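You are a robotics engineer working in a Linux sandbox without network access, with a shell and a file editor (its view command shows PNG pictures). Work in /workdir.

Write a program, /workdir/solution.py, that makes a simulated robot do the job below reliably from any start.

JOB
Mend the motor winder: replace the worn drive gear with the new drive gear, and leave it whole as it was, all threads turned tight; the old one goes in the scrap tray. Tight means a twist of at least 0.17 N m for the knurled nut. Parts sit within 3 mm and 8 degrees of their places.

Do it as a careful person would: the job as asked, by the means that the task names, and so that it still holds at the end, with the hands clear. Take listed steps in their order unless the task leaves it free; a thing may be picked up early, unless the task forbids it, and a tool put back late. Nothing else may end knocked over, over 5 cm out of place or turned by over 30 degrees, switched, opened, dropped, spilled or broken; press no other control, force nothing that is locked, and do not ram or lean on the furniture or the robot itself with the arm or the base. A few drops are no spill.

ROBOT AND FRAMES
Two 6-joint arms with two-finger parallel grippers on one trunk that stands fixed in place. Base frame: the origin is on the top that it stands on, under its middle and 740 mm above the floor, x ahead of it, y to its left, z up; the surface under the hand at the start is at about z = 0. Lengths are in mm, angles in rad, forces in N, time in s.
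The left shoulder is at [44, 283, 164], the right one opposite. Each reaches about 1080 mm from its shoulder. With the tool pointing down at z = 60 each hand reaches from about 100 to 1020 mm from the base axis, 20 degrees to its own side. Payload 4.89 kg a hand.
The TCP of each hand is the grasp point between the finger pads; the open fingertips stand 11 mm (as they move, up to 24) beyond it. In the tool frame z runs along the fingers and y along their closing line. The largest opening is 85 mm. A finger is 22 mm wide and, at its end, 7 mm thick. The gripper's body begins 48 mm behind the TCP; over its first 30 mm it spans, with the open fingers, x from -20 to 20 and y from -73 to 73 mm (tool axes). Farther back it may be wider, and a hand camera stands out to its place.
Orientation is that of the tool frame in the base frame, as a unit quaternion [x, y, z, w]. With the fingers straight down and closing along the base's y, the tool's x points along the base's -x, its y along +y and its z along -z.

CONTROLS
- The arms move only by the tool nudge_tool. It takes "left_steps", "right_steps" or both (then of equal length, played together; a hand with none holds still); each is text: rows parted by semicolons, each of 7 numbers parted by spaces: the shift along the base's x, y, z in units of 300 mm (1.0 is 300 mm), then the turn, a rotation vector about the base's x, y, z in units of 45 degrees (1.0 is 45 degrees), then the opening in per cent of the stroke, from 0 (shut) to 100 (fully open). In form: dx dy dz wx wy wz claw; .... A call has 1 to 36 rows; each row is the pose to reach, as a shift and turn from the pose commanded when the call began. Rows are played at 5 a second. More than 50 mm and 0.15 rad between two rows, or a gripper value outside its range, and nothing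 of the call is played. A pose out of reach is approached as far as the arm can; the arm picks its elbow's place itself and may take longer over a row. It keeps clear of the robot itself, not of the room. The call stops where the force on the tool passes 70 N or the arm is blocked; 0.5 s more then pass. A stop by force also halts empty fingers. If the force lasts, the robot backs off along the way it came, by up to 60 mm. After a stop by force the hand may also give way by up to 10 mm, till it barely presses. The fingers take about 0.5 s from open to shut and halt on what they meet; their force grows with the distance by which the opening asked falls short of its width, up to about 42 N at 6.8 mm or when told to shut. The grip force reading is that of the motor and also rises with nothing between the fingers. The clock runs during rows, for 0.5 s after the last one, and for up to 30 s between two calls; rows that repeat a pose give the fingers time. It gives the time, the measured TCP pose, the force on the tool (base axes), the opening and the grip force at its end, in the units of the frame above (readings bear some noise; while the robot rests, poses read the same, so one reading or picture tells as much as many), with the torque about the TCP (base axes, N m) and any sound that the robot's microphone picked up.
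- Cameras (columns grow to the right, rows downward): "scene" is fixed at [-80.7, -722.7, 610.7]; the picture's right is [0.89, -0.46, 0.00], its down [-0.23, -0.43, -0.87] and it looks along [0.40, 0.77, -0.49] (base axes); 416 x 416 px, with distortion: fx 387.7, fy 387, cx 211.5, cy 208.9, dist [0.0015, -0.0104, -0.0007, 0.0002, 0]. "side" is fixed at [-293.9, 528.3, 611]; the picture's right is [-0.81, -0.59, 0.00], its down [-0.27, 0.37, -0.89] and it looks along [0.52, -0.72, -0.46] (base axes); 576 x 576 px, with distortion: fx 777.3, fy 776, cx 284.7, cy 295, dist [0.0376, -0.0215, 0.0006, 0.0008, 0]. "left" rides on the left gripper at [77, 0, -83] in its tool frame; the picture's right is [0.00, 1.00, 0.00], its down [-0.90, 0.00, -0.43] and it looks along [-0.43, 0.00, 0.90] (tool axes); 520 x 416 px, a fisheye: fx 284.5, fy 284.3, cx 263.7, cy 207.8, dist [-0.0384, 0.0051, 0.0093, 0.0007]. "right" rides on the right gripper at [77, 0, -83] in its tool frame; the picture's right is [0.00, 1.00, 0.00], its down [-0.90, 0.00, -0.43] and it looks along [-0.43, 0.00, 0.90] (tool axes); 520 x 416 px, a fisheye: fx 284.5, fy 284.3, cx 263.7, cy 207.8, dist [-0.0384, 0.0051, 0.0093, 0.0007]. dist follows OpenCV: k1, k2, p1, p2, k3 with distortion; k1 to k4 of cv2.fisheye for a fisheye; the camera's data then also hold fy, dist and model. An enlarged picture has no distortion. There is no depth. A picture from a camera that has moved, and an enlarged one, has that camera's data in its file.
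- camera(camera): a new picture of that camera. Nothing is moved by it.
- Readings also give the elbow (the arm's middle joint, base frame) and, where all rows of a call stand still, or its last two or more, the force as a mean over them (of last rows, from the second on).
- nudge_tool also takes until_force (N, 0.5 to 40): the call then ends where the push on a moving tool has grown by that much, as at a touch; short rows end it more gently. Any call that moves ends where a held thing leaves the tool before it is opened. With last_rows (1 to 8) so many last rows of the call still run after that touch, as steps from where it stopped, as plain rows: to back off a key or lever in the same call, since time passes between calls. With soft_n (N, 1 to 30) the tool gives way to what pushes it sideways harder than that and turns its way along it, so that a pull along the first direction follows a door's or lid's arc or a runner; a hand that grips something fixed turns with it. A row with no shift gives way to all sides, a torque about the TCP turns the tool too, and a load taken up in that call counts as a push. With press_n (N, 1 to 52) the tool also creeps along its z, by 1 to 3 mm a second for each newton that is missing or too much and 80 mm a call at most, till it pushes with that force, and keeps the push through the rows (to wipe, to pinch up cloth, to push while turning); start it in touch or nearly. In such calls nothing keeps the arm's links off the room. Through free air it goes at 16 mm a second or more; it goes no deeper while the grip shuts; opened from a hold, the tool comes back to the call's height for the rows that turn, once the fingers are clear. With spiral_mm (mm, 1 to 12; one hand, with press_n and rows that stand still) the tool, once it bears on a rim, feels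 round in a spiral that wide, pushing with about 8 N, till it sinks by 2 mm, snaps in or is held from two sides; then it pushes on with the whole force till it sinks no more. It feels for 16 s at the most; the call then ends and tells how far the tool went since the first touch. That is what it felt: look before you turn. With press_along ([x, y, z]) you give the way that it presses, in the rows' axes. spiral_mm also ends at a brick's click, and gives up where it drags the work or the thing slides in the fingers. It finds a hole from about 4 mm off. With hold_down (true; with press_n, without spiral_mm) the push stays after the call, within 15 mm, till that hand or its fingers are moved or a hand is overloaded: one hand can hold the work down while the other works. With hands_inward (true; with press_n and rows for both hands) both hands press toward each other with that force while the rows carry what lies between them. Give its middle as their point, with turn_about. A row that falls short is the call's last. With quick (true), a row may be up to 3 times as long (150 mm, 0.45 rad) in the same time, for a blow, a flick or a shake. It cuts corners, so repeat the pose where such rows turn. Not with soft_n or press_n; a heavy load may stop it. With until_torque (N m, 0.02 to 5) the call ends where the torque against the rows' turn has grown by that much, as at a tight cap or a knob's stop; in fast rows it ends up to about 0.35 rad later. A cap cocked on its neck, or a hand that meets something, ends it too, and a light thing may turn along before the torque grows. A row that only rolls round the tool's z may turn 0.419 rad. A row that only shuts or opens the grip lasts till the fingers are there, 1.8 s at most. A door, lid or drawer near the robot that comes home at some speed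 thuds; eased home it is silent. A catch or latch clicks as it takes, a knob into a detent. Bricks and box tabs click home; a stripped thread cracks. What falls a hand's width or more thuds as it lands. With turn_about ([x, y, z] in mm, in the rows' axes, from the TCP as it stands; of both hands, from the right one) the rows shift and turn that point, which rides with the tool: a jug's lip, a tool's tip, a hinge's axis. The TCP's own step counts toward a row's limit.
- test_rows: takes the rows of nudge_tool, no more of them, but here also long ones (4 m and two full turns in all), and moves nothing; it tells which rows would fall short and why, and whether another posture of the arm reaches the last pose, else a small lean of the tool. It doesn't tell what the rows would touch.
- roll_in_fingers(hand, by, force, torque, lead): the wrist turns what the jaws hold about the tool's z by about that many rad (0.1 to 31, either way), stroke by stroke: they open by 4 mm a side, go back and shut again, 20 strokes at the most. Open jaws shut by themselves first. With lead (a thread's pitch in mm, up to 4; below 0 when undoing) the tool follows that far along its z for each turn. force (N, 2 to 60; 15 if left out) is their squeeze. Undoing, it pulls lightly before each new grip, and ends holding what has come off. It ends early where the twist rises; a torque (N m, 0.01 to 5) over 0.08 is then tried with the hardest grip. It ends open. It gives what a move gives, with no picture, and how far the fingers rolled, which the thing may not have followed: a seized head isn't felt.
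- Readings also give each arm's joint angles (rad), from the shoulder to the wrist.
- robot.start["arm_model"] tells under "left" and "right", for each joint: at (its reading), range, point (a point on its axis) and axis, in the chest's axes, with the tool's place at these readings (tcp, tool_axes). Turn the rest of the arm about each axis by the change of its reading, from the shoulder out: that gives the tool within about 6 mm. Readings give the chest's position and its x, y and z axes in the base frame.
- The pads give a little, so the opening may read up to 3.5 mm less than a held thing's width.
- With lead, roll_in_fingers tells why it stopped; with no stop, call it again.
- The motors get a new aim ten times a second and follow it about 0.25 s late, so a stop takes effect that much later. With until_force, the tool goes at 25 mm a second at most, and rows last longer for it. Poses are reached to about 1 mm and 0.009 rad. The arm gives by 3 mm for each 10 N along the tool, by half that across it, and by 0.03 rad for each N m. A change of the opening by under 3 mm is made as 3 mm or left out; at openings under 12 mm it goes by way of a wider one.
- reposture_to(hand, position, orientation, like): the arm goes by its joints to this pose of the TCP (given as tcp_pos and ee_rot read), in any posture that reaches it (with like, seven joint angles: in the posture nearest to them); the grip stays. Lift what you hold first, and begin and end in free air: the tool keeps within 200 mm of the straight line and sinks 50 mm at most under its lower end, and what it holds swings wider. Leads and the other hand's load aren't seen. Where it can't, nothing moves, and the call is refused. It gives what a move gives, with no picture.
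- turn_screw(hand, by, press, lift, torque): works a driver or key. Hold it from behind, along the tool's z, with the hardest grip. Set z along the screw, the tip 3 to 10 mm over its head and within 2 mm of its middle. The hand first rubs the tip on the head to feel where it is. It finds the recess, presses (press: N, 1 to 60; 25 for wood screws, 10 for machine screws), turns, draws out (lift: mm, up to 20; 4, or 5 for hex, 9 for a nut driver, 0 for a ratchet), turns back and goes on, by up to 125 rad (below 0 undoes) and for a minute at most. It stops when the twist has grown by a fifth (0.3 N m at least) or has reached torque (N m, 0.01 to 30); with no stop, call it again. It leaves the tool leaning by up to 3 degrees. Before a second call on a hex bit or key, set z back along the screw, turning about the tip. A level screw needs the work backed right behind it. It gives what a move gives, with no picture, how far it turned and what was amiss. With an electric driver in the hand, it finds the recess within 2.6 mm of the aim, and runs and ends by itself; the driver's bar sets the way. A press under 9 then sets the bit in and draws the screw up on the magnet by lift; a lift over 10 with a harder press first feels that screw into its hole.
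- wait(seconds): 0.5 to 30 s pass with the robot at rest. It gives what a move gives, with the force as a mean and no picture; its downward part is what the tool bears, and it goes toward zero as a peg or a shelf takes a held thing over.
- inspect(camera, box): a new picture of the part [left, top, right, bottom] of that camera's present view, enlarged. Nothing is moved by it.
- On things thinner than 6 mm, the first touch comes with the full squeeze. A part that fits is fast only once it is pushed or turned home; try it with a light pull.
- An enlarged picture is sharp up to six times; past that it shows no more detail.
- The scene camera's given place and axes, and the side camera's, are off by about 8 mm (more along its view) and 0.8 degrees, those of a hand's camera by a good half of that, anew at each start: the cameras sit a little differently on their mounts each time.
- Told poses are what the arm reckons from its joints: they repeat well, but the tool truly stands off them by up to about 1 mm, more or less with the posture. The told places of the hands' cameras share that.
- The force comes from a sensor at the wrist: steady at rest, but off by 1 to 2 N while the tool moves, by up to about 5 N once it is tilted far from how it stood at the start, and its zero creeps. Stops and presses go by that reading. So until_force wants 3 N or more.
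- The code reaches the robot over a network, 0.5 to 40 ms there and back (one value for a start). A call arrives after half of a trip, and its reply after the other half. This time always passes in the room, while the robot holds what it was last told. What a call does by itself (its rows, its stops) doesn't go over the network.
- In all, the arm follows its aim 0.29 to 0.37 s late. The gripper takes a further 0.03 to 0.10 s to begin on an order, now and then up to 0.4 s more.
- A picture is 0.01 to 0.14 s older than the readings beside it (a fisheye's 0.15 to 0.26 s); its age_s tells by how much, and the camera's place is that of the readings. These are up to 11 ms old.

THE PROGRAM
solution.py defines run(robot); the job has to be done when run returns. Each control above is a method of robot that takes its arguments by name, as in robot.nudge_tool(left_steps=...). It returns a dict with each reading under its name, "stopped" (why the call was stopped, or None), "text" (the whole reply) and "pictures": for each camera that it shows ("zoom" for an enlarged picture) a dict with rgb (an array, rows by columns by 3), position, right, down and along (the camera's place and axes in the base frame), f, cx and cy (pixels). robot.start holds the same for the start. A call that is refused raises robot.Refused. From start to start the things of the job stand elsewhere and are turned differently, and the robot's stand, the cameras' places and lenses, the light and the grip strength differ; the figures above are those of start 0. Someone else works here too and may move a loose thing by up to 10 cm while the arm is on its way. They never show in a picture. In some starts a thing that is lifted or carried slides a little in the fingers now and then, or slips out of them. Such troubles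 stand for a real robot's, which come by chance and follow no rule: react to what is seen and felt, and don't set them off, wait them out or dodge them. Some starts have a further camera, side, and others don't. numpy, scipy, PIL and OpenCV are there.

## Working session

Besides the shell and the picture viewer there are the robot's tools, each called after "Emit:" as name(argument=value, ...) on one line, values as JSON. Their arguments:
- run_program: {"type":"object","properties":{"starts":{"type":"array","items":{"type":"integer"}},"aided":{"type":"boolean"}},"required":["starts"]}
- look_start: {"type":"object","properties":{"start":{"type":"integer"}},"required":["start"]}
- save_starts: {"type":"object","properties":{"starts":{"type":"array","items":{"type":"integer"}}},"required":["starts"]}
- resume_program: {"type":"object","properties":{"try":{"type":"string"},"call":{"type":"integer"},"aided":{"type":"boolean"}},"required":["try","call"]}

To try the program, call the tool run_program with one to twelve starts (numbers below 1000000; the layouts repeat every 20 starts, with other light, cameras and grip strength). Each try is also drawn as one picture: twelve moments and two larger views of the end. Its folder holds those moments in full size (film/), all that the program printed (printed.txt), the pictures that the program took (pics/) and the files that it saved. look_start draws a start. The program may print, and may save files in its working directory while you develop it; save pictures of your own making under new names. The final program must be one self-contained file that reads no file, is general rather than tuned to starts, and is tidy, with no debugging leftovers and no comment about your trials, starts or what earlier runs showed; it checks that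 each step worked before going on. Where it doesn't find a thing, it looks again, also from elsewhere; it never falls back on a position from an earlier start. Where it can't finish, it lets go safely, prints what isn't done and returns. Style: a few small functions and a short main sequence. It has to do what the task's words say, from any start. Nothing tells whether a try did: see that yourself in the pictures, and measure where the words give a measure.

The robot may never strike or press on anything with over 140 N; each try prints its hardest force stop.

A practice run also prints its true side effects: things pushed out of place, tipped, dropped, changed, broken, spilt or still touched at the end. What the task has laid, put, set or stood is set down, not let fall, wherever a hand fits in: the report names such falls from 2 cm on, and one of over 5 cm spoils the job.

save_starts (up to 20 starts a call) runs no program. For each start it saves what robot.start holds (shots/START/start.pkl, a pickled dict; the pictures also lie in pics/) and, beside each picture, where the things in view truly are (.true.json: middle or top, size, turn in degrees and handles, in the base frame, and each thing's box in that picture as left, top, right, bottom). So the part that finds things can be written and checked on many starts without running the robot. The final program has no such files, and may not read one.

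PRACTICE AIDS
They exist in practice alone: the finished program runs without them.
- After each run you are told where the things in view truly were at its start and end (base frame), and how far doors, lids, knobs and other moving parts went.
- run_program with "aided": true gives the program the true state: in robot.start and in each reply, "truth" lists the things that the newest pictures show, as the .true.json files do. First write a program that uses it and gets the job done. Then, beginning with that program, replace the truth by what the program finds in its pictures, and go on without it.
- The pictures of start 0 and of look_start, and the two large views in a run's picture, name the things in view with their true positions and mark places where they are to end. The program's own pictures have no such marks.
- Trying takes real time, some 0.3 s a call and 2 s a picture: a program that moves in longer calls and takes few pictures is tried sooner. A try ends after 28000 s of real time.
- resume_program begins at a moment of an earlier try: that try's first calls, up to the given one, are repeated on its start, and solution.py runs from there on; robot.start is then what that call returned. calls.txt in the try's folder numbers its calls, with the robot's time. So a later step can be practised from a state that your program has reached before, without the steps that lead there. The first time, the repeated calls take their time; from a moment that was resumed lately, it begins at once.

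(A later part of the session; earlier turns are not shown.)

```bash
cd /workdir && cat b_job.py
```

```text
# ---------------------------------------------------------------- the hand

class Trouble(Exception):
    """A step did not work."""


def told_pose(reply, side="right"):
    T = pose(*reply[side + "_tcp_pos"])
    T[:3, :3] = Rotation.from_quat(reply[side + "_ee_rot"]).as_matrix() * [-1, 1, -1]
    return T


def camera_pose(picture):
    T = pose(*picture["position"])
    T[:3, :3] = Rotation.from_matrix(np.c_[picture["right"], picture["down"], picture["along"]]).as_matrix()
    return T


def steps(a, b, length=45, least=1):
    """Rows that lead straight from pose a to pose b, the wrist rolling within its range."""
    start, end = (np.r_[T[:3, 3], rotvec(pose(yaw=-heading(T)) @ T)[:2], np.radians(heading(T))] for T in (a, b))
    count = max(least, int(max(norm((end - start)[:3]) / length, norm((end - start)[3:]) / 0.13)) + 1)
    rows = []
    for v in np.linspace(start, end, count + 1)[1:]:
        attitude = pose(yaw=np.degrees(v[5])) @ motion([0, 0, 0, *v[3:5], 0])
        rows.append([*(v - start)[:3], *np.degrees(rotvec(attitude @ inv(a)))])
    return rows


def text(rows, opening):
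    """Rows of a shift (mm) and a turn (degrees) in the robot's own units."""
    return ";".join(" ".join(f"{v:.5f}" for v in [*np.divide(row, [300] * 3 + [45] * 3), min(opening, 85) / 0.85])
                    for row in rows)


def tips(width):
    """How far the fingertips stand beyond the TCP at that opening."""
    return np.sqrt(57 ** 2 - (width / 2 - 5.5) ** 2) - 33.5


def hull(width):
    """Points all over the hand, its camera and the wrist, as the fingers close on that width."""
    side = np.r_[grid(5.5, 11, 5.5, 22) + [0, 8, 22], grid(14, 14, 14, 14) + [0, 19, 38]] + [0, width / 2, -tips(width)]
    slices = ((0, 20, 73, 45), (0, 38, 45, 90), (-77, 24, 24, 60), (0, 50, 50, 170), (0, 60, 60, 260))
    body = [grid(0.5, 1, 1) * [hx, hy, 0] + [x, 0, z] for x, hx, hy, z in slices]
    return np.concatenate([side, side * [1, -1, 1], *body])


STILL = [[0] * 6]
CARRY_HEIGHT = 150


class Hand:
    """The right hand with its camera."""

    def __init__(self, robot):
        self.robot, self.reply, self.opening, self.laden = robot, robot.start, 85, False
        self.lens = robot.start["pictures"]["right"]
        self.told_camera = inv(told_pose(robot.start)) @ camera_pose(self.lens)
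        self.mounting = Mounting(self.told_camera, np.eye(4))

    @property
    def pose(self):
        return self.mounting.tool(told_pose(self.reply))

    @property
    def twist(self):
        return self.reply["right_torque"][2]

    def play(self, rows, **options):
        """Play the rows and tell whether something stopped them."""
        self.reply = self.robot.nudge_tool(right_steps=text(rows, self.opening), **options)
        if self.laden and (self.reply["right_opening"] < 4 or "left the tool" in (self.reply["stopped"] or "")):
            self.laden = False
            raise Trouble("the part slipped out of the fingers")
        return bool(self.reply["stopped"])

    def go(self, goal):
        rows = steps(self.pose, goal)
        if len(rows) > 36:
            self.play(rows[:len(rows) // 2])
            rows = steps(self.pose, goal)
        if self.play(rows) or norm((self.pose - goal)[:3, 3]) > 5:
            raise Trouble("the hand did not get to its place")

    def rise(self):
        if self.pose[2, 3] < CARRY_HEIGHT - 5:
            self.go(raised(self.pose, CARRY_HEIGHT))

    def travel(self, goal):
        """Go over everything to a place above the goal."""
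        self.rise()
        self.go(raised(goal, max(goal[2, 3], CARRY_HEIGHT)))

    def feel(self, goal, force=4):
        """Move gently toward the goal and tell whether the hand met something."""
        return self.play(steps(self.pose, goal, 4.5)[:36], until_force=force)

    def roll(self, angle, sink=0, **options):
        angles = np.linspace(0, angle, int(abs(angle) / 23.5) + 2)[not sink:]
        return self.play([[0, 0, -sink, 0, 0, a] for a in angles], **options)

    def open(self, opening):
        self.opening, self.laden = opening, False
        self.play(STILL)

    def shut(self, width):
        self.open(0)
        self.laden = self.reply["right_opening"] >= 4
        if abs(self.reply["right_opening"] - width) > 3.5:
            raise Trouble("the fingers did not shut on the part")
        return self.reply["right_opening"]

    def let_go(self):
        """Lower whatever is held till it bears, open the fingers and draw back."""
        if self.laden:
            self.feel(raised(self.pose, 10))
        if self.opening == 0:
            self.open(self.reply["right_opening"] + 14)
        if self.pose[2, 3] < CARRY_HEIGHT - 25:
            self.go(self.pose @ pose(z=25))
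        self.rise()

    def reaches(self, goal):
        rows = steps(self.pose, raised(goal, CARRY_HEIGHT), 100)
        rows = rows[-1::-4][::-1] + steps(self.pose, goal)[-1:]
        return "every row is in reach" in self.robot.test_rows(right_steps=text(rows, self.opening))["text"]

    def look(self, point, radius):
        """An enlarged picture of what lies within the radius of the point."""
        self.play(STILL)
        ray = apply(inv(self.pose @ self.mounting.camera), point)
        angle = np.arctan2(norm(ray[:2]), ray[2])
        middle = self.lens["f"] * angle * ray[:2] / norm(ray[:2]) + [self.lens["cx"], self.lens["cy"]]
        half = np.clip(self.lens["f"] * np.arctan(radius / norm(ray)), 44, 200)
        middle = np.clip(middle, half, np.array(self.lens["rgb"].shape[1::-1]) - half)
        region = [int(v) for v in (*(middle - half), *(middle + half))]
        picture = self.robot.inspect(camera="right", box=region)["pictures"]["zoom"]
        told = camera_pose(picture) @ inv(self.told_camera)
        told[:3, 3] = self.reply["right_tcp_pos"]
        return View(picture, point, told, self.reply["right_opening"], self.mounting)


# ---------------------------------------------------------------- the things on the table

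@dataclass
class Grip:
    """A point to grip a part at; the fingers close along the frame's y axis, or turned by steps about its z."""
    frame: np.ndarray
    step: float
    width: float

    def hold(self, yaw=0, lean=0, aside=0, past=4):
        """The hand's pose in the part's frame, with the fingertips so far past the point."""
        return self.frame @ pose(yaw=yaw) @ leaning(lean) @ pose(aside, 0, tips(self.width) - past)


@dataclass(eq=False)
class Thing:
    name: str
    shape: Shape
    symmetry: float             # the turn after which it looks the same
    sure: float                 # the agreement from which it counts as seen
    grips: tuple = ()           # the first is for fitting it, the others for setting it upright
    rolls: tuple = (0,)         # the ways it can lie, as leans about the last grip's closing line
    entry: float = 0            # how far it slides on to its seat
    yaw: float = 90             # the hand's heading at the seat
    pose: np.ndarray = None
    seat: np.ndarray = None

    @property
    def outline(self):
        return BLANK if self.shape is GEAR else self.shape

    @property
    def middle(self):
        return apply(self.pose, self.shape.middle)

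    @property
    def seated(self):
        off = inv(self.seat) @ self.pose
        return tilt(off) < 8 and norm(off[:2, 3]) < 4 and -3 < off[2, 3] < self.entry

    def foot(self, T):
        return apply(T, self.shape.points)[:, 2].min()

    def distance(self, points):
        """How far the points are from the thing, at least."""
        local = apply(inv(self.pose), points)
        near, distance = norm(local, axis=-1) < self.shape.size + 80, np.full(local.shape[:-1], 99.0)
        distance[near] = np.min([(local[near] @ s[:, :3].T + s[:, 3]).max(1) for s in self.shape.solids], axis=0)
        return distance

    def guesses(self, views, place, span, count):
        """Rough poses near the place, so many for each way the thing can lie."""
        for roll in self.rolls:
            T = leaning(roll) @ inv(self.grips[-1].frame) if roll else np.eye(4)
            T = pose(*(place - apply(T, self.shape.middle))[:2], span[2] - self.foot(T)) @ T
            yield from itertools.islice(search(views, self.outline, T, 360 if roll % 180 else self.symmetry, span), count)

    def sightings(self, views):
        """Poses at which a survey may show the thing, the likeliest first."""
        found = [track([view], self.shape, T, STANDING, 5)
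                 for view in views for T in self.guesses([view], view.aim, (180, 120, 0), 3)]
        return [T for _, T in sorted(found, key=lambda fit: -fit[0])]

    def fits(self, views, place):
        """Poses that close views show the thing at, flat on the table or any way up to the winder's top."""
        for T in self.guesses(views, place, (32, 32, 0), 4):
            yield 1.15, *track(views, self.shape, T, STANDING, 3)
        for T in self.guesses(views, place, (32, 32, 40), 2):
            for shape, blur in ((self.outline, coarseness(self.outline)), (self.shape, 1.6), (self.shape, 0.9)):
                T = settle(views, shape, T, blur)
            yield 1, *track(views, self.shape, T, FREE, 1)

    def holds(self):
        """Poses of the hand that take the part as it lies, each with its lean against the part and its width."""
        for lean in [0] if self.seated else range(-180, 180, 10):
            for grip in abs(lean) > 40 and self.grips[1:] or self.grips[:1]:
                points = hull(grip.width)
                for yaw in np.arange(0, 360, grip.step):
                    for past, aside in itertools.product((4, 2), (0, 4, -4, 8, -8)) if lean else [(4, 0)]:
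                        goal = self.pose @ grip.hold(yaw, lean, aside, past)
                        if not handy(goal):
                            break
                        if apply(goal, points)[:, 2].min() > 0.5 < self.distance(apply(goal, points)).min():
                            yield goal, lean, grip.width
                            break


def handy(T):
    """Whether the wrist can take that attitude close to the table."""
    return -95 < heading(T) < 190 and -0.65 < T[2, 0] < 0.55 and abs(T[2, 1]) < 0.45 and T[2, 2] > 0


LEANS = (-30, 55)
ROBOT_PARTS = [(0, 0, 190), (44, 283, 260), (44, -283, 240)]


class Table:
    """Tells how much room is left by the known things and by whatever else the pictures show."""

    def __init__(self, views, things):
        self.things = things
        sheet = (grid(2, 210, 340) + [230, 0, 0]).reshape(341, 211, 3)
        contrast = np.ma.median(np.ma.masked_invalid([view.contrast(sheet) for view in views]), axis=0).filled(1)
        patches = ndimage.label(ndimage.binary_opening(contrast < 0.08, iterations=2))[0]
        free = patches == np.bincount(patches[patches > 0]).argmax()
        known = [planes - [0, 0, 0, 8] for thing in things for planes in thing.shape.at(thing.pose).solids]
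        free |= ~views[0].open_to(sheet.reshape(-1, 3), known).reshape(free.shape)
        free = np.pad(free, 60)
        self.free = 2 * (ndimage.distance_transform_edt(free) - ndimage.distance_transform_edt(~free))

    def room(self, points, without):
        """The least room round each set of points; unknown things count as higher the wider they are."""
        cells = [(points[..., 1] + 460) / 2, (points[..., 0] + 100) / 2]
        room = ndimage.map_coordinates(self.free, cells, order=1, cval=-130) + np.maximum(points[..., 2] - 40, 0) / 2
        for thing in self.things:
            if thing not in without:
                room = np.minimum(room, thing.distance(points))
        return room.min(-1)

    def spots(self, part, held, hand, width):
        """Poses of the hand that lay its part down as upright as may be, the roomiest and nearest first."""
        lean = np.clip(np.degrees(np.arctan2(-held[0, 2], held[2, 2])), *LEANS)
        points = apply(leaning(lean), np.r_[apply(held, part.shape.points), hull(width)])
        shifts, ranked = grid(12, 150, 260) + [260, 0, -points[:, 2].min()], []
        points = points[np.unique(points // 14, axis=0, return_index=True)[1]]
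        way = norm(shifts[:, :2] - hand[:2, 3], axis=1)
        for x, y, distance in ROBOT_PARTS:
            way += 3 * np.maximum(distance - norm(shifts[:, :2] - [x, y], axis=1), 0)
        for yaw in range(0, 181 if lean < 40 else 91, 30):
            room = self.room(apply(pose(yaw=yaw), points) + shifts[:, None], [part])
            cost = way + abs(yaw - np.clip(heading(hand), 0, 120)) / 2 + 8 * np.maximum(35 - room, 0)
            ranked += [(cost[i], pose(*shifts[i], yaw) @ leaning(lean)) for i in np.flatnonzero(room > 6)]
        offered = []
        for _, spot in sorted(ranked, key=lambda entry: entry[0]):
            if all(norm((spot - other)[:3, 3]) > 35 for other in offered):
                offered.append(spot)
                yield spot


# ---------------------------------------------------------------- the job

OVERLOOKS = [pose(265, 10, 400) @ leaning(12), pose(250, -70, 370) @ leaning(8), pose(330, 60, 380) @ leaning(18)]
TILES = [[220, -170, 0], [220, 20, 0], [220, 200, 0]]
STROKE = (-105, 195)
PITCH = 1.0
THREAD = 5.5
TIGHT = 0.27


def gear(name):
    return Thing(name, GEAR, 90, 0.36, (Grip(pose(z=22.5), 45, 14),), (0, 118), 20)


def nut(name):
    return Thing(name, NUT, 30, 0.33, (Grip(pose(z=8, yaw=15), 30, 24.25),), (0, 90, 180), 12, -90)


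class Job:
    def __init__(self, robot):
        self.hand = Hand(robot)
        self.winder = Thing("winder", WINDER, 360, 0.45)
        self.tray = Thing("scrap tray", TRAY, 180, 0.36)
        grips = Grip(pose(-10, 0, 5.4), 180, 19.4), Grip(pose(-36.1, 0, 21, 90), 180, 16), Grip(pose(-4.6, 0, 8, 90), 180, 78.6)
        self.crank = Thing("crank", CRANK, 360, 0.45, grips, (0, 90, 180, 270), 10, 0)
        grips = Grip(pose(0, 20, 12, 90), 180, 24.1), Grip(pose(0, 20, 12), 180, 24.1)
        self.cover = Thing("cover", COVER, 360, 0.5, grips, (0, 110, 180, 250), 22)
        self.nuts = [nut("right nut"), nut("left nut")]
        self.worn, self.new = gear("worn gear"), gear("new gear")
        self.table = self.view = self.held = self.width = None
        self.tried = []

    # ---- looking

    def survey(self, overlook, tiles=TILES):
        self.hand.travel(overlook)
        return [self.hand.look(tile, 210) for tile in tiles]

    def find_winder(self):
        """Find the winder and calibrate the camera on it; returns the survey that showed it."""
        hand, winder = self.hand, self.winder
        for overlook in OVERLOOKS:
            hand.mounting.camera = hand.told_camera
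            views, close = self.survey(overlook), []
            rough = winder.sightings(views)[0]
            for yaw, y, z in ((180, 45, 190), (180, -45, 160), (90, 0, 170), (0, -45, 190), (0, 45, 160)):
                hand.travel(pose(*apply(rough, [0, y, z]), yaw))
                close.append(hand.look(apply(rough, [0, 0, 60]), 115))
            winder.pose = calibrate(close, rough)
            if agreement(close, WINDER.at(winder.pose)) > winder.sure:
                return views
        raise Trouble("the winder was not found")

    def prepare(self):
        """Put the left hand aside, find the things and map the table."""
        hand = self.hand
        aside = steps(told_pose(hand.reply, "left"), pose(480, 290, 480), least=12)
        hand.play(steps(hand.pose, OVERLOOKS[0], least=12), left_steps=text(aside, 85))
        views = self.find_winder()
        self.winder.shape = BODY
        parts = [self.worn, self.cover, self.crank, *self.nuts]
        for part, seat in zip(parts, (GEAR_SEAT, COVER_SEAT, CRANK_SEAT, *NUT_SEATS)):
            part.pose, part.seat = self.winder.pose @ seat, self.winder.pose @ seat
        self.new.seat = self.worn.seat
        for thing in (self.tray, self.new):
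            thing.pose = next(T for T in thing.sightings(views) if tilt(T) < 5)
        self.table = Table(views, [self.winder, self.tray, self.new, *parts])

    def look(self, thing, point, margin):
        """A view of the thing's place that knows what other things hide."""
        self.view = self.hand.look(point, thing.shape.size + margin)
        for other in self.table.things:
            if other is not thing:
                self.view.in_front += other.shape[:0].at(other.pose)
        return self.view

    def sees(self, thing, margin=22, span=5):
        """Measure a resting thing's pose anew, and tell whether it is there."""
        share, found = track([self.look(thing, thing.middle, margin)], thing.shape, thing.pose, STANDING, span)
        if share > thing.sure:
            thing.pose = found
        return share > thing.sure

    def expect(self, thing, margin=22, span=5):
        if not self.sees(thing, margin, span):
            raise Trouble(f"the {thing.name} is not where it should be")

    def sits_well(self, part):
        """Measure how the part sits in the fingers, and tell whether it is straight enough to be fitted."""
        part.pose = self.hand.pose @ self.held
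        view = self.hand.look(part.middle, part.shape.size + 8)
        share, found = track([view], part.shape, view.tool @ self.held, FREE, 6)
        if share > part.sure:
            part.pose, self.held = found, inv(view.tool) @ found
        return share > part.sure and tilt(self.held) < 7

    def places(self, thing):
        """Where to seek a thing: where it was last, where surveys may show it, and on the winder."""
        yield thing.middle
        for overlook in OVERLOOKS:
            for T in thing.sightings(self.survey(overlook, [*TILES, thing.middle * [1, 1, 0]]))[:5]:
                yield apply(T, thing.shape.middle)
            yield from apply(self.winder.pose, grid(55, 0, 55))

    def find(self, thing):
        """Search for a thing that is not where it was, however it may lie."""
        twins = [other.pose for other in self.table.things if other.shape is thing.shape and other is not thing]
        seen = []
        for place in self.places(thing):
            if any(norm((place - other)[:2]) < 22 for other in seen):
                continue
            seen.append(place)
            views = []
            for yaw in (0, 90, 180):
                self.hand.travel(pose(*np.clip(place[:2], [130, -150], [330, 110]), 230, yaw))
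                views.append(self.look(thing, [*place[:2], 30], 45))
            fits = [(odds * sum(view.explained(thing.shape.at(T)) for view in views), T)
                    for odds, share, T in thing.fits(views, place)
                    if share > thing.sure and thing.foot(T) > -2.5 and all(norm((T - twin)[:3, 3]) > 12 for twin in twins)]
            if fits:
                thing.pose = max(fits, key=lambda fit: fit[0])[1]
                return
        raise Trouble(f"the {thing.name} was not found")

    # ---- taking up and laying down

    def choose(self, options, without, yaw=80):
        """The handiest of the options (a pose of the hand, its width and a cost) that has room and is in reach."""
        def cost(option):
            goal, width, own = option
            room = self.table.room(apply(goal, hull(width)), without)
            failed = sum(norm((T - goal)[:3, 3]) < 15 and norm(rotvec(inv(T) @ goal)) < 0.3 for T in self.tried)
            return own + abs(heading(goal) - yaw) + 15 * max(12 - room, 0) + 1000 * (room < 1) + 300 * failed

        for goal, width, _ in sorted(options, key=cost)[:80]:
            if self.hand.reaches(goal):
                return goal, width
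        raise Trouble("the place is out of reach")

    def go_over(self, part):
        """Choose a hold and go above it. A part that lies is taken so that it can be set down most nearly upright."""
        options = [(goal, width, 100 * bool(lean) + 1.5 * tilt(goal) + abs(lean) + 3 * abs(lean - np.clip(lean, *LEANS)))
                   for goal, lean, width in part.holds()]
        goal, self.width = self.choose(options, [part], part.yaw if part.seated else 80)
        self.hand.opening = self.width + 14
        self.hand.travel(goal @ pose(z=50))
        return inv(part.pose) @ goal

    def shut_on(self, part, on_flats):
        """Shut the fingers; on a nut's corners, try again a little further round."""
        hand = self.hand
        further = part.pose @ pose(yaw=15 * np.sign(45 - heading(hand.pose))) @ inv(part.pose)
        for _ in range(2 * on_flats):
            if hand.shut(self.width) < self.width:
                break
            hand.open(self.width + 10)
            hand.go(further @ hand.pose)
        else:
            hand.shut(self.width)
        self.held = inv(hand.pose) @ part.pose

    def take(self, part):
        """Come down on the part, looking at it on the way, grip it and lift it."""
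        hand = self.hand
        hand.travel(pose(*self.winder.pose[:3, 3], np.clip(heading(hand.pose), -90, 180)))
        self.go_over(part)
        self.expect(part, 40, 12)
        if part.shape is GEAR and tilt(part.pose) < 5 and not part.seated:
            part.pose = squared(self.view, part.pose)
        hold = self.go_over(part)
        self.tried.append(part.pose @ hold)
        hand.feel(part.pose @ hold @ pose(z=50), 8)
        hand.feel(part.pose @ hold @ pose(z=22), 8)
        self.expect(part)
        if hand.feel(part.pose @ hold @ pose(z=14), 8) or hand.feel(part.pose @ hold, 8):
            raise Trouble(f"the fingers met something at the {part.name}")
        self.shut_on(part, part.shape is NUT and tilt(hold) < 5)
        if part.seated and abs((part.pose - part.seat)[2, 3]) < 1.5:
            part.seat[:] = pose(*part.pose[:2, 3], part.seat[2, 3], heading(part.pose))
        if part.seated and part.shape is NUT:
            self.unscrew(part)
        elif hand.feel(pose(z=part.entry + 3) @ hand.pose, 12):
            raise Trouble(f"the {part.name} does not come free")
        self.tried = []
        hand.rise()

    def set_down(self, part, goal, tolerance=6):
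        """Lower the hand to the goal; let go and see how the part rests if it bears within the tolerance of there."""
        hand = self.hand
        hand.travel(goal)
        if not hand.feel(pose(z=-8) @ goal) or (hand.pose - goal)[2, 3] > tolerance:
            hand.rise()
            return False
        T = goal @ self.held
        part.pose = pose(*T[:2, 3], round(part.foot(T)), heading(T))
        hand.open(self.width + 12)
        hand.let_go()
        if not self.sees(part, 30, 12):
            self.find(part)
        return True

    def park(self, part):
        """Lay the held part on the table; one that hangs askew bears too early, and is let go at last all the same."""
        spots = filter(self.hand.reaches, itertools.islice(self.table.spots(part, self.held, self.hand.pose, self.width), 25))
        for spot, tolerance in zip(spots, (6, 20, 45, 90)):
            if self.set_down(part, spot, tolerance):
                return True
        raise Trouble(f"there is no place for the {part.name}")

    def in_tray(self, part):
        return norm((self.tray.middle - part.middle)[:2]) < 36 and part.foot(part.pose) < 8

    def scrap(self, part):
        hand, tray = self.hand, self.tray
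        for _ in range(3):
            goals = [pose(*tray.pose[:2, 3], 46, yaw) @ leaning(lean)
                     for yaw in range(-90, 181, 45) for lean in (0, -12, 12, -24, 24)]
            hand.travel(self.choose([(T, self.width, 5 * tilt(T)) for T in goals], [part, tray])[0])
            if not self.sits_well(part):
                return False
            if not self.sees(tray, 40, 30):
                self.find(tray)
            elif self.set_down(part, pose(*(tray.pose - part.pose)[:2, 3], 4 - part.foot(part.pose)) @ hand.pose):
                if self.sees(tray, 40, 30) and self.in_tray(part):
                    return True
                raise Trouble(f"the {part.name} is not in the tray")
        return False

    # ---- at the winder

    def put_on(self, part, depth=0):
        """Thread the held part on to its seat, or to within the depth of it; tells whether that worked."""
        hand = self.hand
        seats = [pose(z=depth) @ part.seat @ pose(yaw=a) for a in np.arange(0, 360, part.symmetry)]
        seat = min(seats, key=lambda seat: abs(heading(seat @ inv(self.held)) - part.yaw))

        def height():
            return (hand.pose @ self.held - seat)[2, 3]

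        for attempt in range(4):
            hand.travel(seat @ inv(self.held))
            if not self.sits_well(part):
                return False
            if not hand.feel(pose(z=part.entry - depth + 4) @ seat @ inv(self.held), 6):
                hand.feel(pose(z=-4) @ seat @ inv(self.held), 6)
            if height() > 2 and self.sits_well(part) and attempt and height() > 2:
                hand.play(STILL * 2, press_n=8, spiral_mm=2, press_along=[0, 0, -1])
            if abs(height()) < 2.5:
                part.pose = seat
                hand.open(self.width + 10)
                return True
            hand.feel(pose(z=part.entry) @ hand.pose, 15)
        return False

    def regrip(self, part, yaw, height, on_flats=False):
        """Take a nut anew with the wrist turned back to the yaw."""
        hand = self.hand
        if hand.laden:
            hand.open(self.width + 10)
        hand.roll(yaw - heading(hand.pose))
        part.pose = pose(*part.seat[:2, 3], part.seat[2, 3] + height, yaw - 15)
        hand.go(part.pose @ part.grips[0].hold())
        self.shut_on(part, on_flats)

    def unscrew(self, part):
        hand, height = self.hand, (part.pose - part.seat)[2, 3]
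        for _ in range(12):
            turn = STROKE[1] - heading(hand.pose)
            hand.roll(turn)
            height += PITCH * turn / 360
            if height > THREAD + 0.7 and not hand.feel(pose(z=part.entry) @ hand.pose, 6):
                return
            self.regrip(part, STROKE[0], min(height, THREAD + 0.5), height > THREAD - 0.2)
        raise Trouble(f"the {part.name} does not come off")

    def screw_on(self, part):
        hand, height = self.hand, THREAD
        if not self.put_on(part, height):
            return False
        for _ in range(14):
            self.regrip(part, STROKE[1], max(height, 0))
            if hand.roll(STROKE[0] - heading(hand.pose), 0.8 * (height > 1), until_torque=0.12):
                if height > 2:
                    raise Trouble(f"the {part.name} jams on its thread")
                if self.tighten():
                    part.pose = part.seat.copy()
                    hand.open(self.width + 10)
                    return True
            height -= PITCH * (STROKE[1] - heading(hand.pose)) / 360
        raise Trouble(f"the {part.name} does not get tight")

    def tighten(self):
        """Turn on in small steps, and tell whether the twist has held at the mark for two of them."""
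        hand, before = self.hand, 0
        for _ in range(20):
            if heading(hand.pose) < STROKE[0]:
                break
            hand.roll(-4)
            if min(before, hand.twist) > TIGHT:
                return True
            before = hand.twist
        return False

    def fit(self, part):
        """Put the held part back on the winder and look that it sits there."""
        if not (self.screw_on if part.shape is NUT else self.put_on)(part):
            return False
        self.hand.let_go()
        self.expect(part)
        return True

    # ---- whole steps

    def bring(self, part, deliver):
        """Take the part from wherever it is and deliver it. If it is held awry, lay it down; if it is lost, seek it."""
        for _ in range(8):
            try:
                self.take(part)
                if tilt(self.held) < 7 and deliver(part):
                    return
                self.park(part)
                if deliver == self.park:
                    return
            except Trouble as trouble:
                print(f"Trying again: {trouble}.")
                self.hand.let_go()
                self.find(part)
        raise Trouble(f"the {part.name} could not be brought to its place")

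    def check_tray(self):
        """Look that the worn gear is still in the tray."""
        for thing in (self.tray, self.worn):
            self.hand.travel(pose(*np.clip(thing.pose[:2, 3], [130, -150], [330, 110]), 230, 90))
            if not self.sees(thing, 40, 12):
                self.find(thing)
        if not self.in_tray(self.worn):
            self.bring(self.worn, self.scrap)

    def withdraw(self):
        self.hand.let_go()
        self.hand.travel(OVERLOOKS[0])


def plan(job):
    """The steps of the job in their order, each with its words."""
    off = [(f"take off the {part.name}", job.bring, part, job.park) for part in (job.crank, *job.nuts, job.cover)]
    on = [(f"fit the {part.name}", job.bring, part, job.fit) for part in (job.new, job.cover, *job.nuts, job.crank)]
    return [("find the things", job.prepare), *off, ("scrap the worn gear", job.bring, job.worn, job.scrap), *on,
            ("check the scrap tray", job.check_tray)]


def run(robot):
    job = Job(robot)
    todo = plan(job)
    try:
        while todo:
            _, step, *arguments = todo[0]
            step(*arguments)
            todo.pop(0)
        print("The winder is mended and the worn gear is in the scrap tray.")
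    except (Trouble, robot.Refused) as trouble:
        print(f"Stopped: {trouble}. Not done: {', '.join(words for words, *_ in todo)}.")
    try:
        job.withdraw()
    except (Trouble, robot.Refused) as trouble:
        print(f"The hand could not be drawn back: {trouble}.")
```

```bash
cd /workdir && cat mk.sh; cat tail.py; cat tail_drop.py; cat lg.sh; cat dv2.py; cat t9.py; ls
```

```text
#!/bin/bash
# mk.sh [run step [last]]
cd /workdir; cat a_vision.py b_job.py > core.py; cat core.py tail.py > solution.py
if [ -n "$2" ]; then echo "_RESUME = ('$1', $2); _LAST = ${3:-None}" >> solution.py; grep "=== STEP $2 " runs/$1/log.txt; else echo "_RESUME = None; _LAST = ${1:-None}" >> solution.py; fi
python -c "import ast;ast.parse(open('solution.py').read())"


# ================================================================ development only
import pickle as _pk, sys as _sys, time as _time, traceback as _tb
_log = open('log.txt', 'w')
_REC = dict(views=[], fits=[], states={})
def _say(*a): print(*a, file=_log, flush=True)
def _who():
    f, out = _sys._getframe(2), []
    while f:
        n = f.f_code.co_name
        if not n.startswith(('_', '<')) and n not in ('run', 'play', 'main'): out.append(n)
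        if n == 'run': break
        f = f.f_back
    return '.'.join(out[:4][::-1])
def _p(T):
    l = np.degrees(rotvec(pose(yaw=-heading(T)) @ T))
    return '%.1f %.1f %.1f y%.1f t(%.1f %.1f)' % (*T[:3, 3], heading(T), l[0], l[1])
class _Proxy:
    def __init__(s, r, n=0): s._r, s.n, s.start, s.Refused, s.truth = r, n, r.start, r.Refused, None
    def __getattr__(s, name):
        def _call(**k):
            s.n += 1
            try: o = getattr(s._r, name)(**k)
            except Exception as e:
                _say(s.n, _who(), name, 'EXC', str(e)[:200]); raise
            opt = {a: b for a, b in k.items() if not a.endswith('steps')}
            if name == 'test_rows': _say(s.n, _who(), 'TEST', o['text'][:90].replace('\n', ' '))
            elif name in ('inspect', 'camera'):
                s.truth = o.get('truth')
                _say(s.n, _who(), 'PIC', '; '.join('%s %s y%s t%s f%s' % (t['name'][:9], [int(v) for v in t['centre']], t['yaw'], t['tilt'], t['foot_top_z'][0]) for t in s.truth or [] if 'centre' in t and any(w in t['name'] for w in _WATCH)))
            else:
                extra = [l for l in o['text'].split('\n') if l and not l.startswith(('left', 'right_', 'chest', 'time', 'head', 'right joints', 'stopped', 'stops so'))]
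                _say(s.n, _who(), 't%.0f' % o['time'], _p(told_pose(o)), 'F', o['right_force'], 'Tz', o['right_torque'][2], 'op', o['right_opening'], opt or '', ('STOP ' + o['stopped'][:90]) if o['stopped'] else '', ' '.join(extra)[:250])
            return o
        return _call
_WATCH = ['drive', 'tray']
_look0, _track0 = Hand.look, track
def _look(s, point, radius):
    v = _look0(s, point, radius); v.n = s.robot.n
    _REC['views'].append(dict(n=v.n, who=_who(), f=v.f, c=v.centre, told=v.told, opening=s.reply['right_opening'], truth=s.robot.truth, point=point, radius=radius))
    _REC['mounting'] = (s.mounting.camera, s.mounting.tilt)
    return v
Hand.look = _look
def _name(shape): return [k for k, v in globals().items() if v is shape][0]
def _track(views, shape, guess, *a, **k):
    q, T = _track0(views, shape, guess, *a, **k); view = views[0]
    if _sys._getframe(1).f_code.co_name not in ('sees', 'sits_well'): return q, T
    _say('    FIT', _name(shape), '%.2f' % q, _p(T), ' from guess', _p(inv(guess) @ T), ' in hand', _p(inv(view.tool) @ T))
    _REC['fits'].append(dict(n=view.n, shape=_name(shape), guess=guess, T=T, q=q, who=_who()))
    return q, T
track = _track
_find0 = Job.find
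def _find(job, thing):
    _say('    FIND', thing.name, 'last', _p(thing.pose)); _find0(job, thing); _say('    FOUND', thing.name, thing.middle.round(1), 'tilt %.0f' % tilt(thing.pose), 'cpu %.0f' % _time.process_time())
Job.find = _find
_choose0 = Job.choose
def _choose(job, options, without, *a):
    g, w = _choose0(job, options, without, *a)
    _say('    CHOSE of', len(options), _p(g), 'w', w, 'room %.1f' % job.table.room(apply(g, hull(w)), without), 'lean %.0f' % tilt(inv(without[0].pose) @ g)); return g, w
Job.choose = _choose
def _dump(job):
    r, job.hand.robot = job.hand.robot, None
    d = {k: v for k, v in job.__dict__.items()}
    import copy
    b = _pk.dumps(_plain(d)); job.hand.robot = r
    return b
def _plain(d):
    h = d['hand']
    return dict(things={k: (t.pose, t.seat) for k, t in _things(d).items()}, held=d['held'], width=d['width'], free=d['table'] and d['table'].free,
                hand=dict(opening=h.opening, lens=h.lens, told_camera=h.told_camera), mounting=(h.mounting.camera, h.mounting.tilt))
def _things(d): return {t.name: t for v in d.values() for t in (v if isinstance(v, list) else [v]) if isinstance(t, Thing)}
def run(robot):
    first = 0
    if _RESUME:
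        n, blob = _pk.load(open('/workdir/runs/%s/rec.pkl' % _RESUME[0], 'rb'))['states'][_RESUME[1]]; st = _pk.loads(blob); first = _RESUME[1]
        real = robot.start; px = _Proxy(robot, n); px.start = dict(real, pictures=dict(right=st['hand']['lens'])); job = Job(px)
        job.hand.__dict__.update(st['hand']); job.hand.mounting = Mounting(*st['mounting']); job.held = st['held']; job.width = st['width']; job.winder.shape = BODY
        for k, t in _things(job.__dict__).items(): t.pose, t.seat = st['things'][k]
        job.table = Table.__new__(Table); job.table.free = st['free']; job.table.things = list(_things(job.__dict__).values())
    else:
        px = _Proxy(robot); job = Job(px)
    try:
        for i, (words, step, *arguments) in list(enumerate(plan(job)))[first:_LAST]:
            _REC['states'][i] = (px.n, _dump(job))
            name = arguments[0].name if arguments else ''
            _WATCH[:] = [name.split()[0 if 'gear' in name else -1], 'tray' if 'worn' in name else '#'] if name else ['new', 'tray']
            _say('=== STEP', i, arguments[1].__name__ if arguments else step.__name__, name, 'after call', px.n, 'cpu %.0f' % _time.process_time())
            step(*arguments)
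        job.withdraw(); print('finished', px.n, job.hand.reply['time'])
    except Exception:
        _say(_tb.format_exc()); print('step', i, 'call', px.n, _tb.format_exc().split('\n')[-2])
    finally:
        _pk.dump(_REC, open('rec.pkl', 'wb'))

def run(robot):
    px = _Proxy(robot); job = Job(px); hand = job.hand
    rng = np.random.default_rng(int(abs(robot.start['right_tcp_pos'][0] * 1000 + robot.start['pictures']['right']['rgb'].sum())))
    _REC['drops'] = []
    def truth(part, near):
        word = part.name.split()[0 if 'gear' in part.name else -1]
        c = [t for t in px.truth or [] if 'centre' in t and word in t['name']]
        if part.shape is NUT:
            other = [n for n in job.nuts if n is not part][0]
            c = [t for t in c if norm(np.array(t['centre']) - other.middle) > 6]
        return c[0] if c else None
    def drop(part):
        seat = part.seat if part.shape is not NUT else pose(z=THREAD) @ part.seat
        over = rng.random() < 0.6
        lean = rng.uniform(-1, 1) * (25 if part.shape is not COVER else 10) * (rng.random() < 0.6)
        a = rng.uniform(0, 2 * np.pi); d = rng.uniform(2, 25) if over else rng.uniform(25, 90)
        goal = pose(*(hand.pose[:3, 3] * [0, 0, 1] + (seat @ inv(job.held))[:3, 3] * [1, 1, 0] + [d * np.cos(a), d * np.sin(a), 0]), np.clip(heading(hand.pose) + rng.uniform(-20, 20), -80, 180)) @ leaning(lean)
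        hand.go(raised(goal, 158))
        v = 0 if over and rng.random() < 0.6 else rng.uniform(10, 40)
        rows = [[v * k * np.cos(a), v * k * np.sin(a), 0, 0, 0, 0] for k in (0.5, 1, 1.5)]
        hand.opening = 40; hand.play(rows); hand.play(STILL)
        part.pose = pose(*hand.pose[:2, 3])
        first = px.n
        job.survey(OVERLOOKS[0]); t = None
        hand.look(part.pose[:3, 3], 210); t = truth(part, None)
        job.survey(OVERLOOKS[1], [part.pose[:3, 3]]); t = truth(part, None) or t
        w = job.winder.pose[:3, 3]
        if t:
            c = np.array(t['centre'], float)
            near = abs(c[0] - w[0]) < 70 and abs(c[1] - w[1]) < 120
            for yaw in (0, 90, 180):
                g = pose(*(w[:2] if near else c[:2]), 230, yaw)
                if hand.reaches(g):
                    hand.travel(g)
                    if near: hand.look(w + [0, 0, 50], 130)
                    hand.look(c, part.size + 30); t = truth(part, None) or t
        _say('DROP', part.name, 'over' if over else 'off', 'd%.0f lean%.0f v%.0f' % (d, lean, v), t and (np.round(np.array(t['centre']) - w).tolist(), t['yaw'], t['tilt'], t['foot_top_z']))
        _REC['drops'].append(dict(part=part.name, first=first, last=px.n, truth=t, state=_dump(job)))
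        hand.travel(pose(*w, 0))
        return t
    try:
        job.prepare()
        for part in (job.crank, *job.nuts, job.cover, job.worn):
            _WATCH[:] = [part.name.split()[0 if 'gear' in part.name else -1]]
            job.take_off(part)
            for k in range(3):
                t = drop(part)
                if not t: break
                c = np.array(t['centre'], float)
                if t['tilt'] < 4 and t['foot_top_z'][0] < 2:
                    found = search(hand.look(c, 80), part.shape, part.outline, part.symmetry, c * [1, 1, 0], (10, 10))
                    part.pose = max(found, key=lambda e: e[0])[1]
                    if k == 2: break
                    try: job.fetch(part)
                    except Trouble: job.let_go(); break
                elif t['tilt'] < 4 and norm(c[:2] - part.seat[:2, 3]) < 6 and abs(t['foot_top_z'][0] - part.seat[2, 3]) < 7:
                    part.pose = raised(part.seat, t['foot_top_z'][0])
                    job.take_off(part)
                    if k == 2: job.park(part)
                else:
                    part.pose = pose(*c[:2]); break
        print('finished')
    except Exception:
        _say(_tb.format_exc()); print('call', px.n, _tb.format_exc().split('\n')[-2])
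    finally:
        _pk.dump(_REC, open('rec.pkl', 'wb'))
#!/bin/bash
# lg.sh run from-step to-step
awk -v a=$2 -v b=${3:-$2} '/^=== STEP/{s=$3} s>=a && s<=b' /workdir/runs/$1/log.txt | sed -E 's/ [a-z_]+\.([a-z_]+\.[a-z_]+\.[a-z_]+) / \1 /; s/STOP stopped in row ([0-9]+) \(right hand\): (.{22}).*(heard.*)/STOP\1 \2 \3/; s/STOP stopped in row ([0-9]+) \(right hand\): (.{22}).*/STOP\1 \2/; s/until_//; s/, /,/g; s/bring\.//' | grep -v "look t[0-9]" | cut -c1-${W:-170}
from dv import *
import core
def rec(run):
    d=pickle.load(open(f'runs/{run}/rec.pkl','rb')); mo=Mounting(*d['mounting']); V={}
    files=sorted(glob.glob(f'runs/{run}/pics/*_zoom.png')); files=files[-len(d['views']):]
    for r,fn in zip(d['views'],files):
        p=dict(rgb=cv2.imread(fn)[...,::-1].copy(),f=r['f'],cx=r['c'][0],cy=r['c'][1]); v=View(p,r['point'],r['told'],r['opening'],mo); v.p=p; v.r=r; V[r['n']]=v
    return V,d
from drops import *
import multiprocessing as mp
class R: start=pickle.load(open('shots/4/start.pkl','rb'))
def setup(dr):
    job=Job(R); job.winder.shape=BODY
    th={t.name:t for t in [job.winder,job.tray,job.new,job.worn,job.cover,job.crank,*job.nuts]}
    for k,t in th.items(): t.pose,t.seat=dr['st']['things'][k]
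    job.table=Table.__new__(Table); job.table.free=dr['st']['free']; job.table.things=list(th.values())
    return job,th[dr['part']]
def recognise(thing,views,place,twins=[]):
    return sorted([(odds*sum(v.explained(thing.shape.at(T)) for v in views),share,T) for odds,share,T in thing.fits(views,place) if thing.foot(T)>-2.5 and all(norm((T - twin)[:3, 3]) > 12 for twin in twins)],key=lambda e:-e[0])
def one(a):
    dr=one_drop(a); job,part=setup(dr); sh=part.shape; G=dr['G']; t=time.process_time()
    part.pose=pose(*dr['c'])
    S=[apply(T,sh.middle) for T in part.sightings(dr['wide'][:4])]; seen=[]
    for p in S:
        if all(norm((p-o)[:2])>=22 for o in seen): seen.append(p)
    rank=[i for i,p in enumerate(S) if norm((p-dr['c'])[:2])<30][:1],[i for i,p in enumerate(seen) if norm((p-dr['c'])[:2])<30][:1]; t1=time.process_time()
    if G is None: print(dr['name'],rank); return
    vs=dr['close']
    for v in vs: v.in_front+=BODY[:0].at(job.winder.pose)
    out=recognise(part,vs,dr['c']+[12,-15,0]); good=[e for e in out if e[1]>part.sure]
    _,q,T=(good or out)[0]; c=sh.middle
    ok=good and norm(apply(T,c)-dr['c'])<3 and abs(tilt(T)-dr['truth']['tilt'])<6 and (T[:3,2]@G[:3,2]>.8 or sh is COVER)
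    pickle.dump(T,open(a.replace('/dr/','/fit_'),'wb'))
    wrong=[e for e in out if norm(apply(e[2],c)-dr['c'])>8 or e[2][:3,2]@T[:3,2]<.8]
    print('ok ' if ok else 'BAD',dr['name'],'rank',*rank,'tilt',dr['truth']['tilt'],'got %.0f'%tilt(T),(apply(T,c)-dr['c']).round(),'%.0f %.2f'%(_,q),'wrong %.0f %.2f'%(wrong[0][0],max(e[1] for e in wrong)) if wrong else '','t%.0f+%.0f'%(t1-t,time.process_time()-t1),flush=True)
if __name__=='__main__':
    mp.Pool(2).map(one,files(sys.argv[1:]),1)
M.pkl
a_vision.py
b_job.py
col.py
core.py
drops.py
dv.py
dv2.py
gt_cover.pkl
gt_crank.pkl
gt_gear.pkl
gt_nut.pkl
lg.sh
m1.png
m2.png
m3.png
m4.png
m_scene.png
mk.sh
mkdr.py
mock.py
mont.py
old
pics
runs
shots
solution.py
start0
t1.py
t10.py
t2.py
t3.py
t4.py
t5.py
t6.py
t7.pkl
t7.py
t8.py
t9.py
tab.py
tail.py
tail_drop.py
```

```bash
cd /workdir && ./mk.sh
```

```text
(no output)
```

Emit:
run_program(starts=[120,123], aided=true)

```text
start 120: the program ran to its end; ended at 709 s after 476 calls; force stops 0; side effects: none; picture: runs/019_start120/film.png
truly, at the start (base frame, mm): double gear middle [202.0, -30.0, 56.0], turned -90.0 degrees; new drive gear middle [255.0, -190.0, 22.0], turned -25.0 degrees; winder cover middle [202.0, -40.0, 76.0], turned -90.0 degrees; winder crank middle [197.0, -62.0, 104.0], turned 180.0 degrees; knurled nut middle [202.0, 32.0, 77.0], turned -90.0 degrees; knurled nut middle [202.0, -112.0, 77.0], turned -90.0 degrees; worn drive gear middle [202.0, -62.0, 77.0], turned -90.0 degrees; scrap tray top [325.0, 65.0, 4.0], turned 82.0 degrees; winder leaflet middle [553.0, -70.0, 133.0], turned -90.0 degrees; clamp bar middle [407.0, -365.0, 16.0], turned 0.0 degrees; clamp bar middle [357.0, -365.0, 16.0], turned 0.0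 degrees; scrap tray middle [325.0, 65.0, 15.0], turned 82.0 degrees; wing rib middle [242.0, -328.0, 18.0], turned -90.0 degrees
truly, at the end (base frame, mm): double gear middle [202.0, -30.0, 56.0], turned -90.0 degrees; new drive gear middle [202.0, -62.0, 77.0], turned 0.0 degrees; winder cover middle [202.0, -40.0, 75.0], turned -90.0 degrees; winder crank middle [198.0, -62.0, 104.0], turned -180.0 degrees; knurled nut middle [202.0, 32.0, 77.0], turned -158.0 degrees; knurled nut middle [202.0, -112.0, 77.0], turned -152.0 degrees; worn drive gear middle [330.0, 68.0, 26.0], turned -90.0 degrees; scrap tray top [325.0, 65.0, 4.0], turned 82.0 degrees; winding hook middle [202.0, 2.0, 38.0], turned to 0.0 degrees (shut 0.0, open 360.0); scrap tray middle [325.0, 65.0, 15.0], turned 82.0 degrees; winder leaflet middle [553.0, -70.0, 133.0], turned -90.0 degrees
truly, parts that move: winding hook turns from 0 (shut) to 360 (open) degrees: 0 at the start, 0 to 0 on the way, 0 at the end
finished 476 708.6

start 123: the program ran to its end; ended at 717 s after 355 calls; force stops 0; side effects: none; picture: runs/019_start123/film.png
truly, at the start (base frame, mm): double gear middle [252.0, 20.0, 56.0], turned -90.0 degrees; new drive gear middle [216.0, -168.0, 22.0], turned -17.0 degrees; winder cover middle [252.0, 10.0, 76.0], turned -90.0 degrees; winder crank middle [247.0, -12.0, 104.0], turned 180.0 degrees; knurled nut middle [252.0, 82.0, 77.0], turned -90.0 degrees; knurled nut middle [252.0, -62.0, 77.0], turned -90.0 degrees; worn drive gear middle [252.0, -12.0, 77.0], turned -90.0 degrees; scrap tray top [369.0, 87.0, 4.0], turned 143.0 degrees; winder leaflet middle [584.0, 12.0, 133.0], turned -93.0 degrees; clamp bar middle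 [457.0, -315.0, 16.0], turned 0.0 degrees; clamp bar middle [407.0, -315.0, 16.0], turned 0.0 degrees; wing rib middle [292.0, -278.0, 18.0], turned -90.0 degrees; root rib middle [292.0, -305.0, 18.0], turned -90.0 degrees; wing rib middle [292.0, -332.0, 18.0], turned -90.0 degrees; root rib middle [292.0, -359.0, 18.0], turned -90.0 degrees; wing rib middle [292.0, -386.0, 18.0], turned -90.0 degrees
truly, at the end (base frame, mm): double gear middle [252.0, 20.0, 56.0], turned -88.0 degrees; new drive gear middle [216.0, -168.0, 22.0], turned -17.0 degrees; winder cover middle [170.0, -26.0, 10.0], turned -110.0 degrees; winder crank middle [348.0, -156.0, 16.0], turned -180.0 degrees; knurled nut middle [295.0, 216.0, 7.0], turned 67.0 degrees; knurled nut middle [283.0, -121.0, 7.0], turned 7.0 degrees; worn drive gear middle [252.0, -12.0, 77.0], turned -92.0 degrees; scrap tray top [369.0, 87.0, 4.0], turned 143.0 degrees; winding hook middle [252.0, 52.0, 38.0], turned to -1.2 degrees (shut 0.0, open 360.0); scrap tray middle [369.0, 87.0, 15.0], turned 143.0 degrees; winder leaflet middle [584.0, 12.0, 133.0], turned -93.0 degrees; wing rib middle [292.0, -278.0, 18.0], turned -90.0 degrees; root rib middle [292.0, -305.0, 18.0], turned -90.0 degrees; wing rib middle [292.0, -332.0, 18.0], turned -90.0 degrees; clamp bar middle [407.0, -315.0, 16.0], turned 0.0 degrees; root rib middle [292.0, -359.0, 18.0], turned -90.0 degrees
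truly, parts that move: winding hook turns from 0 (shut) to 360 (open) degrees: 0 at the start, -1.2 to 0 on the way, -1.2 at the end
Trying again: the part slipped out of the fingers.
Trying again: the fingers met something at the cover.
Trying again: the fingers met something at the cover.
Trying again: the cover is not where it should be.
Trying again: the cover is not where it should be.
Trying again: the fingers met something at the cover.
Trying again: the fingers met something at the cover.
Trying again: the place is out of reach.
step 4 call 355 <run_path>.Trouble: the cover could not be brought to its place
```

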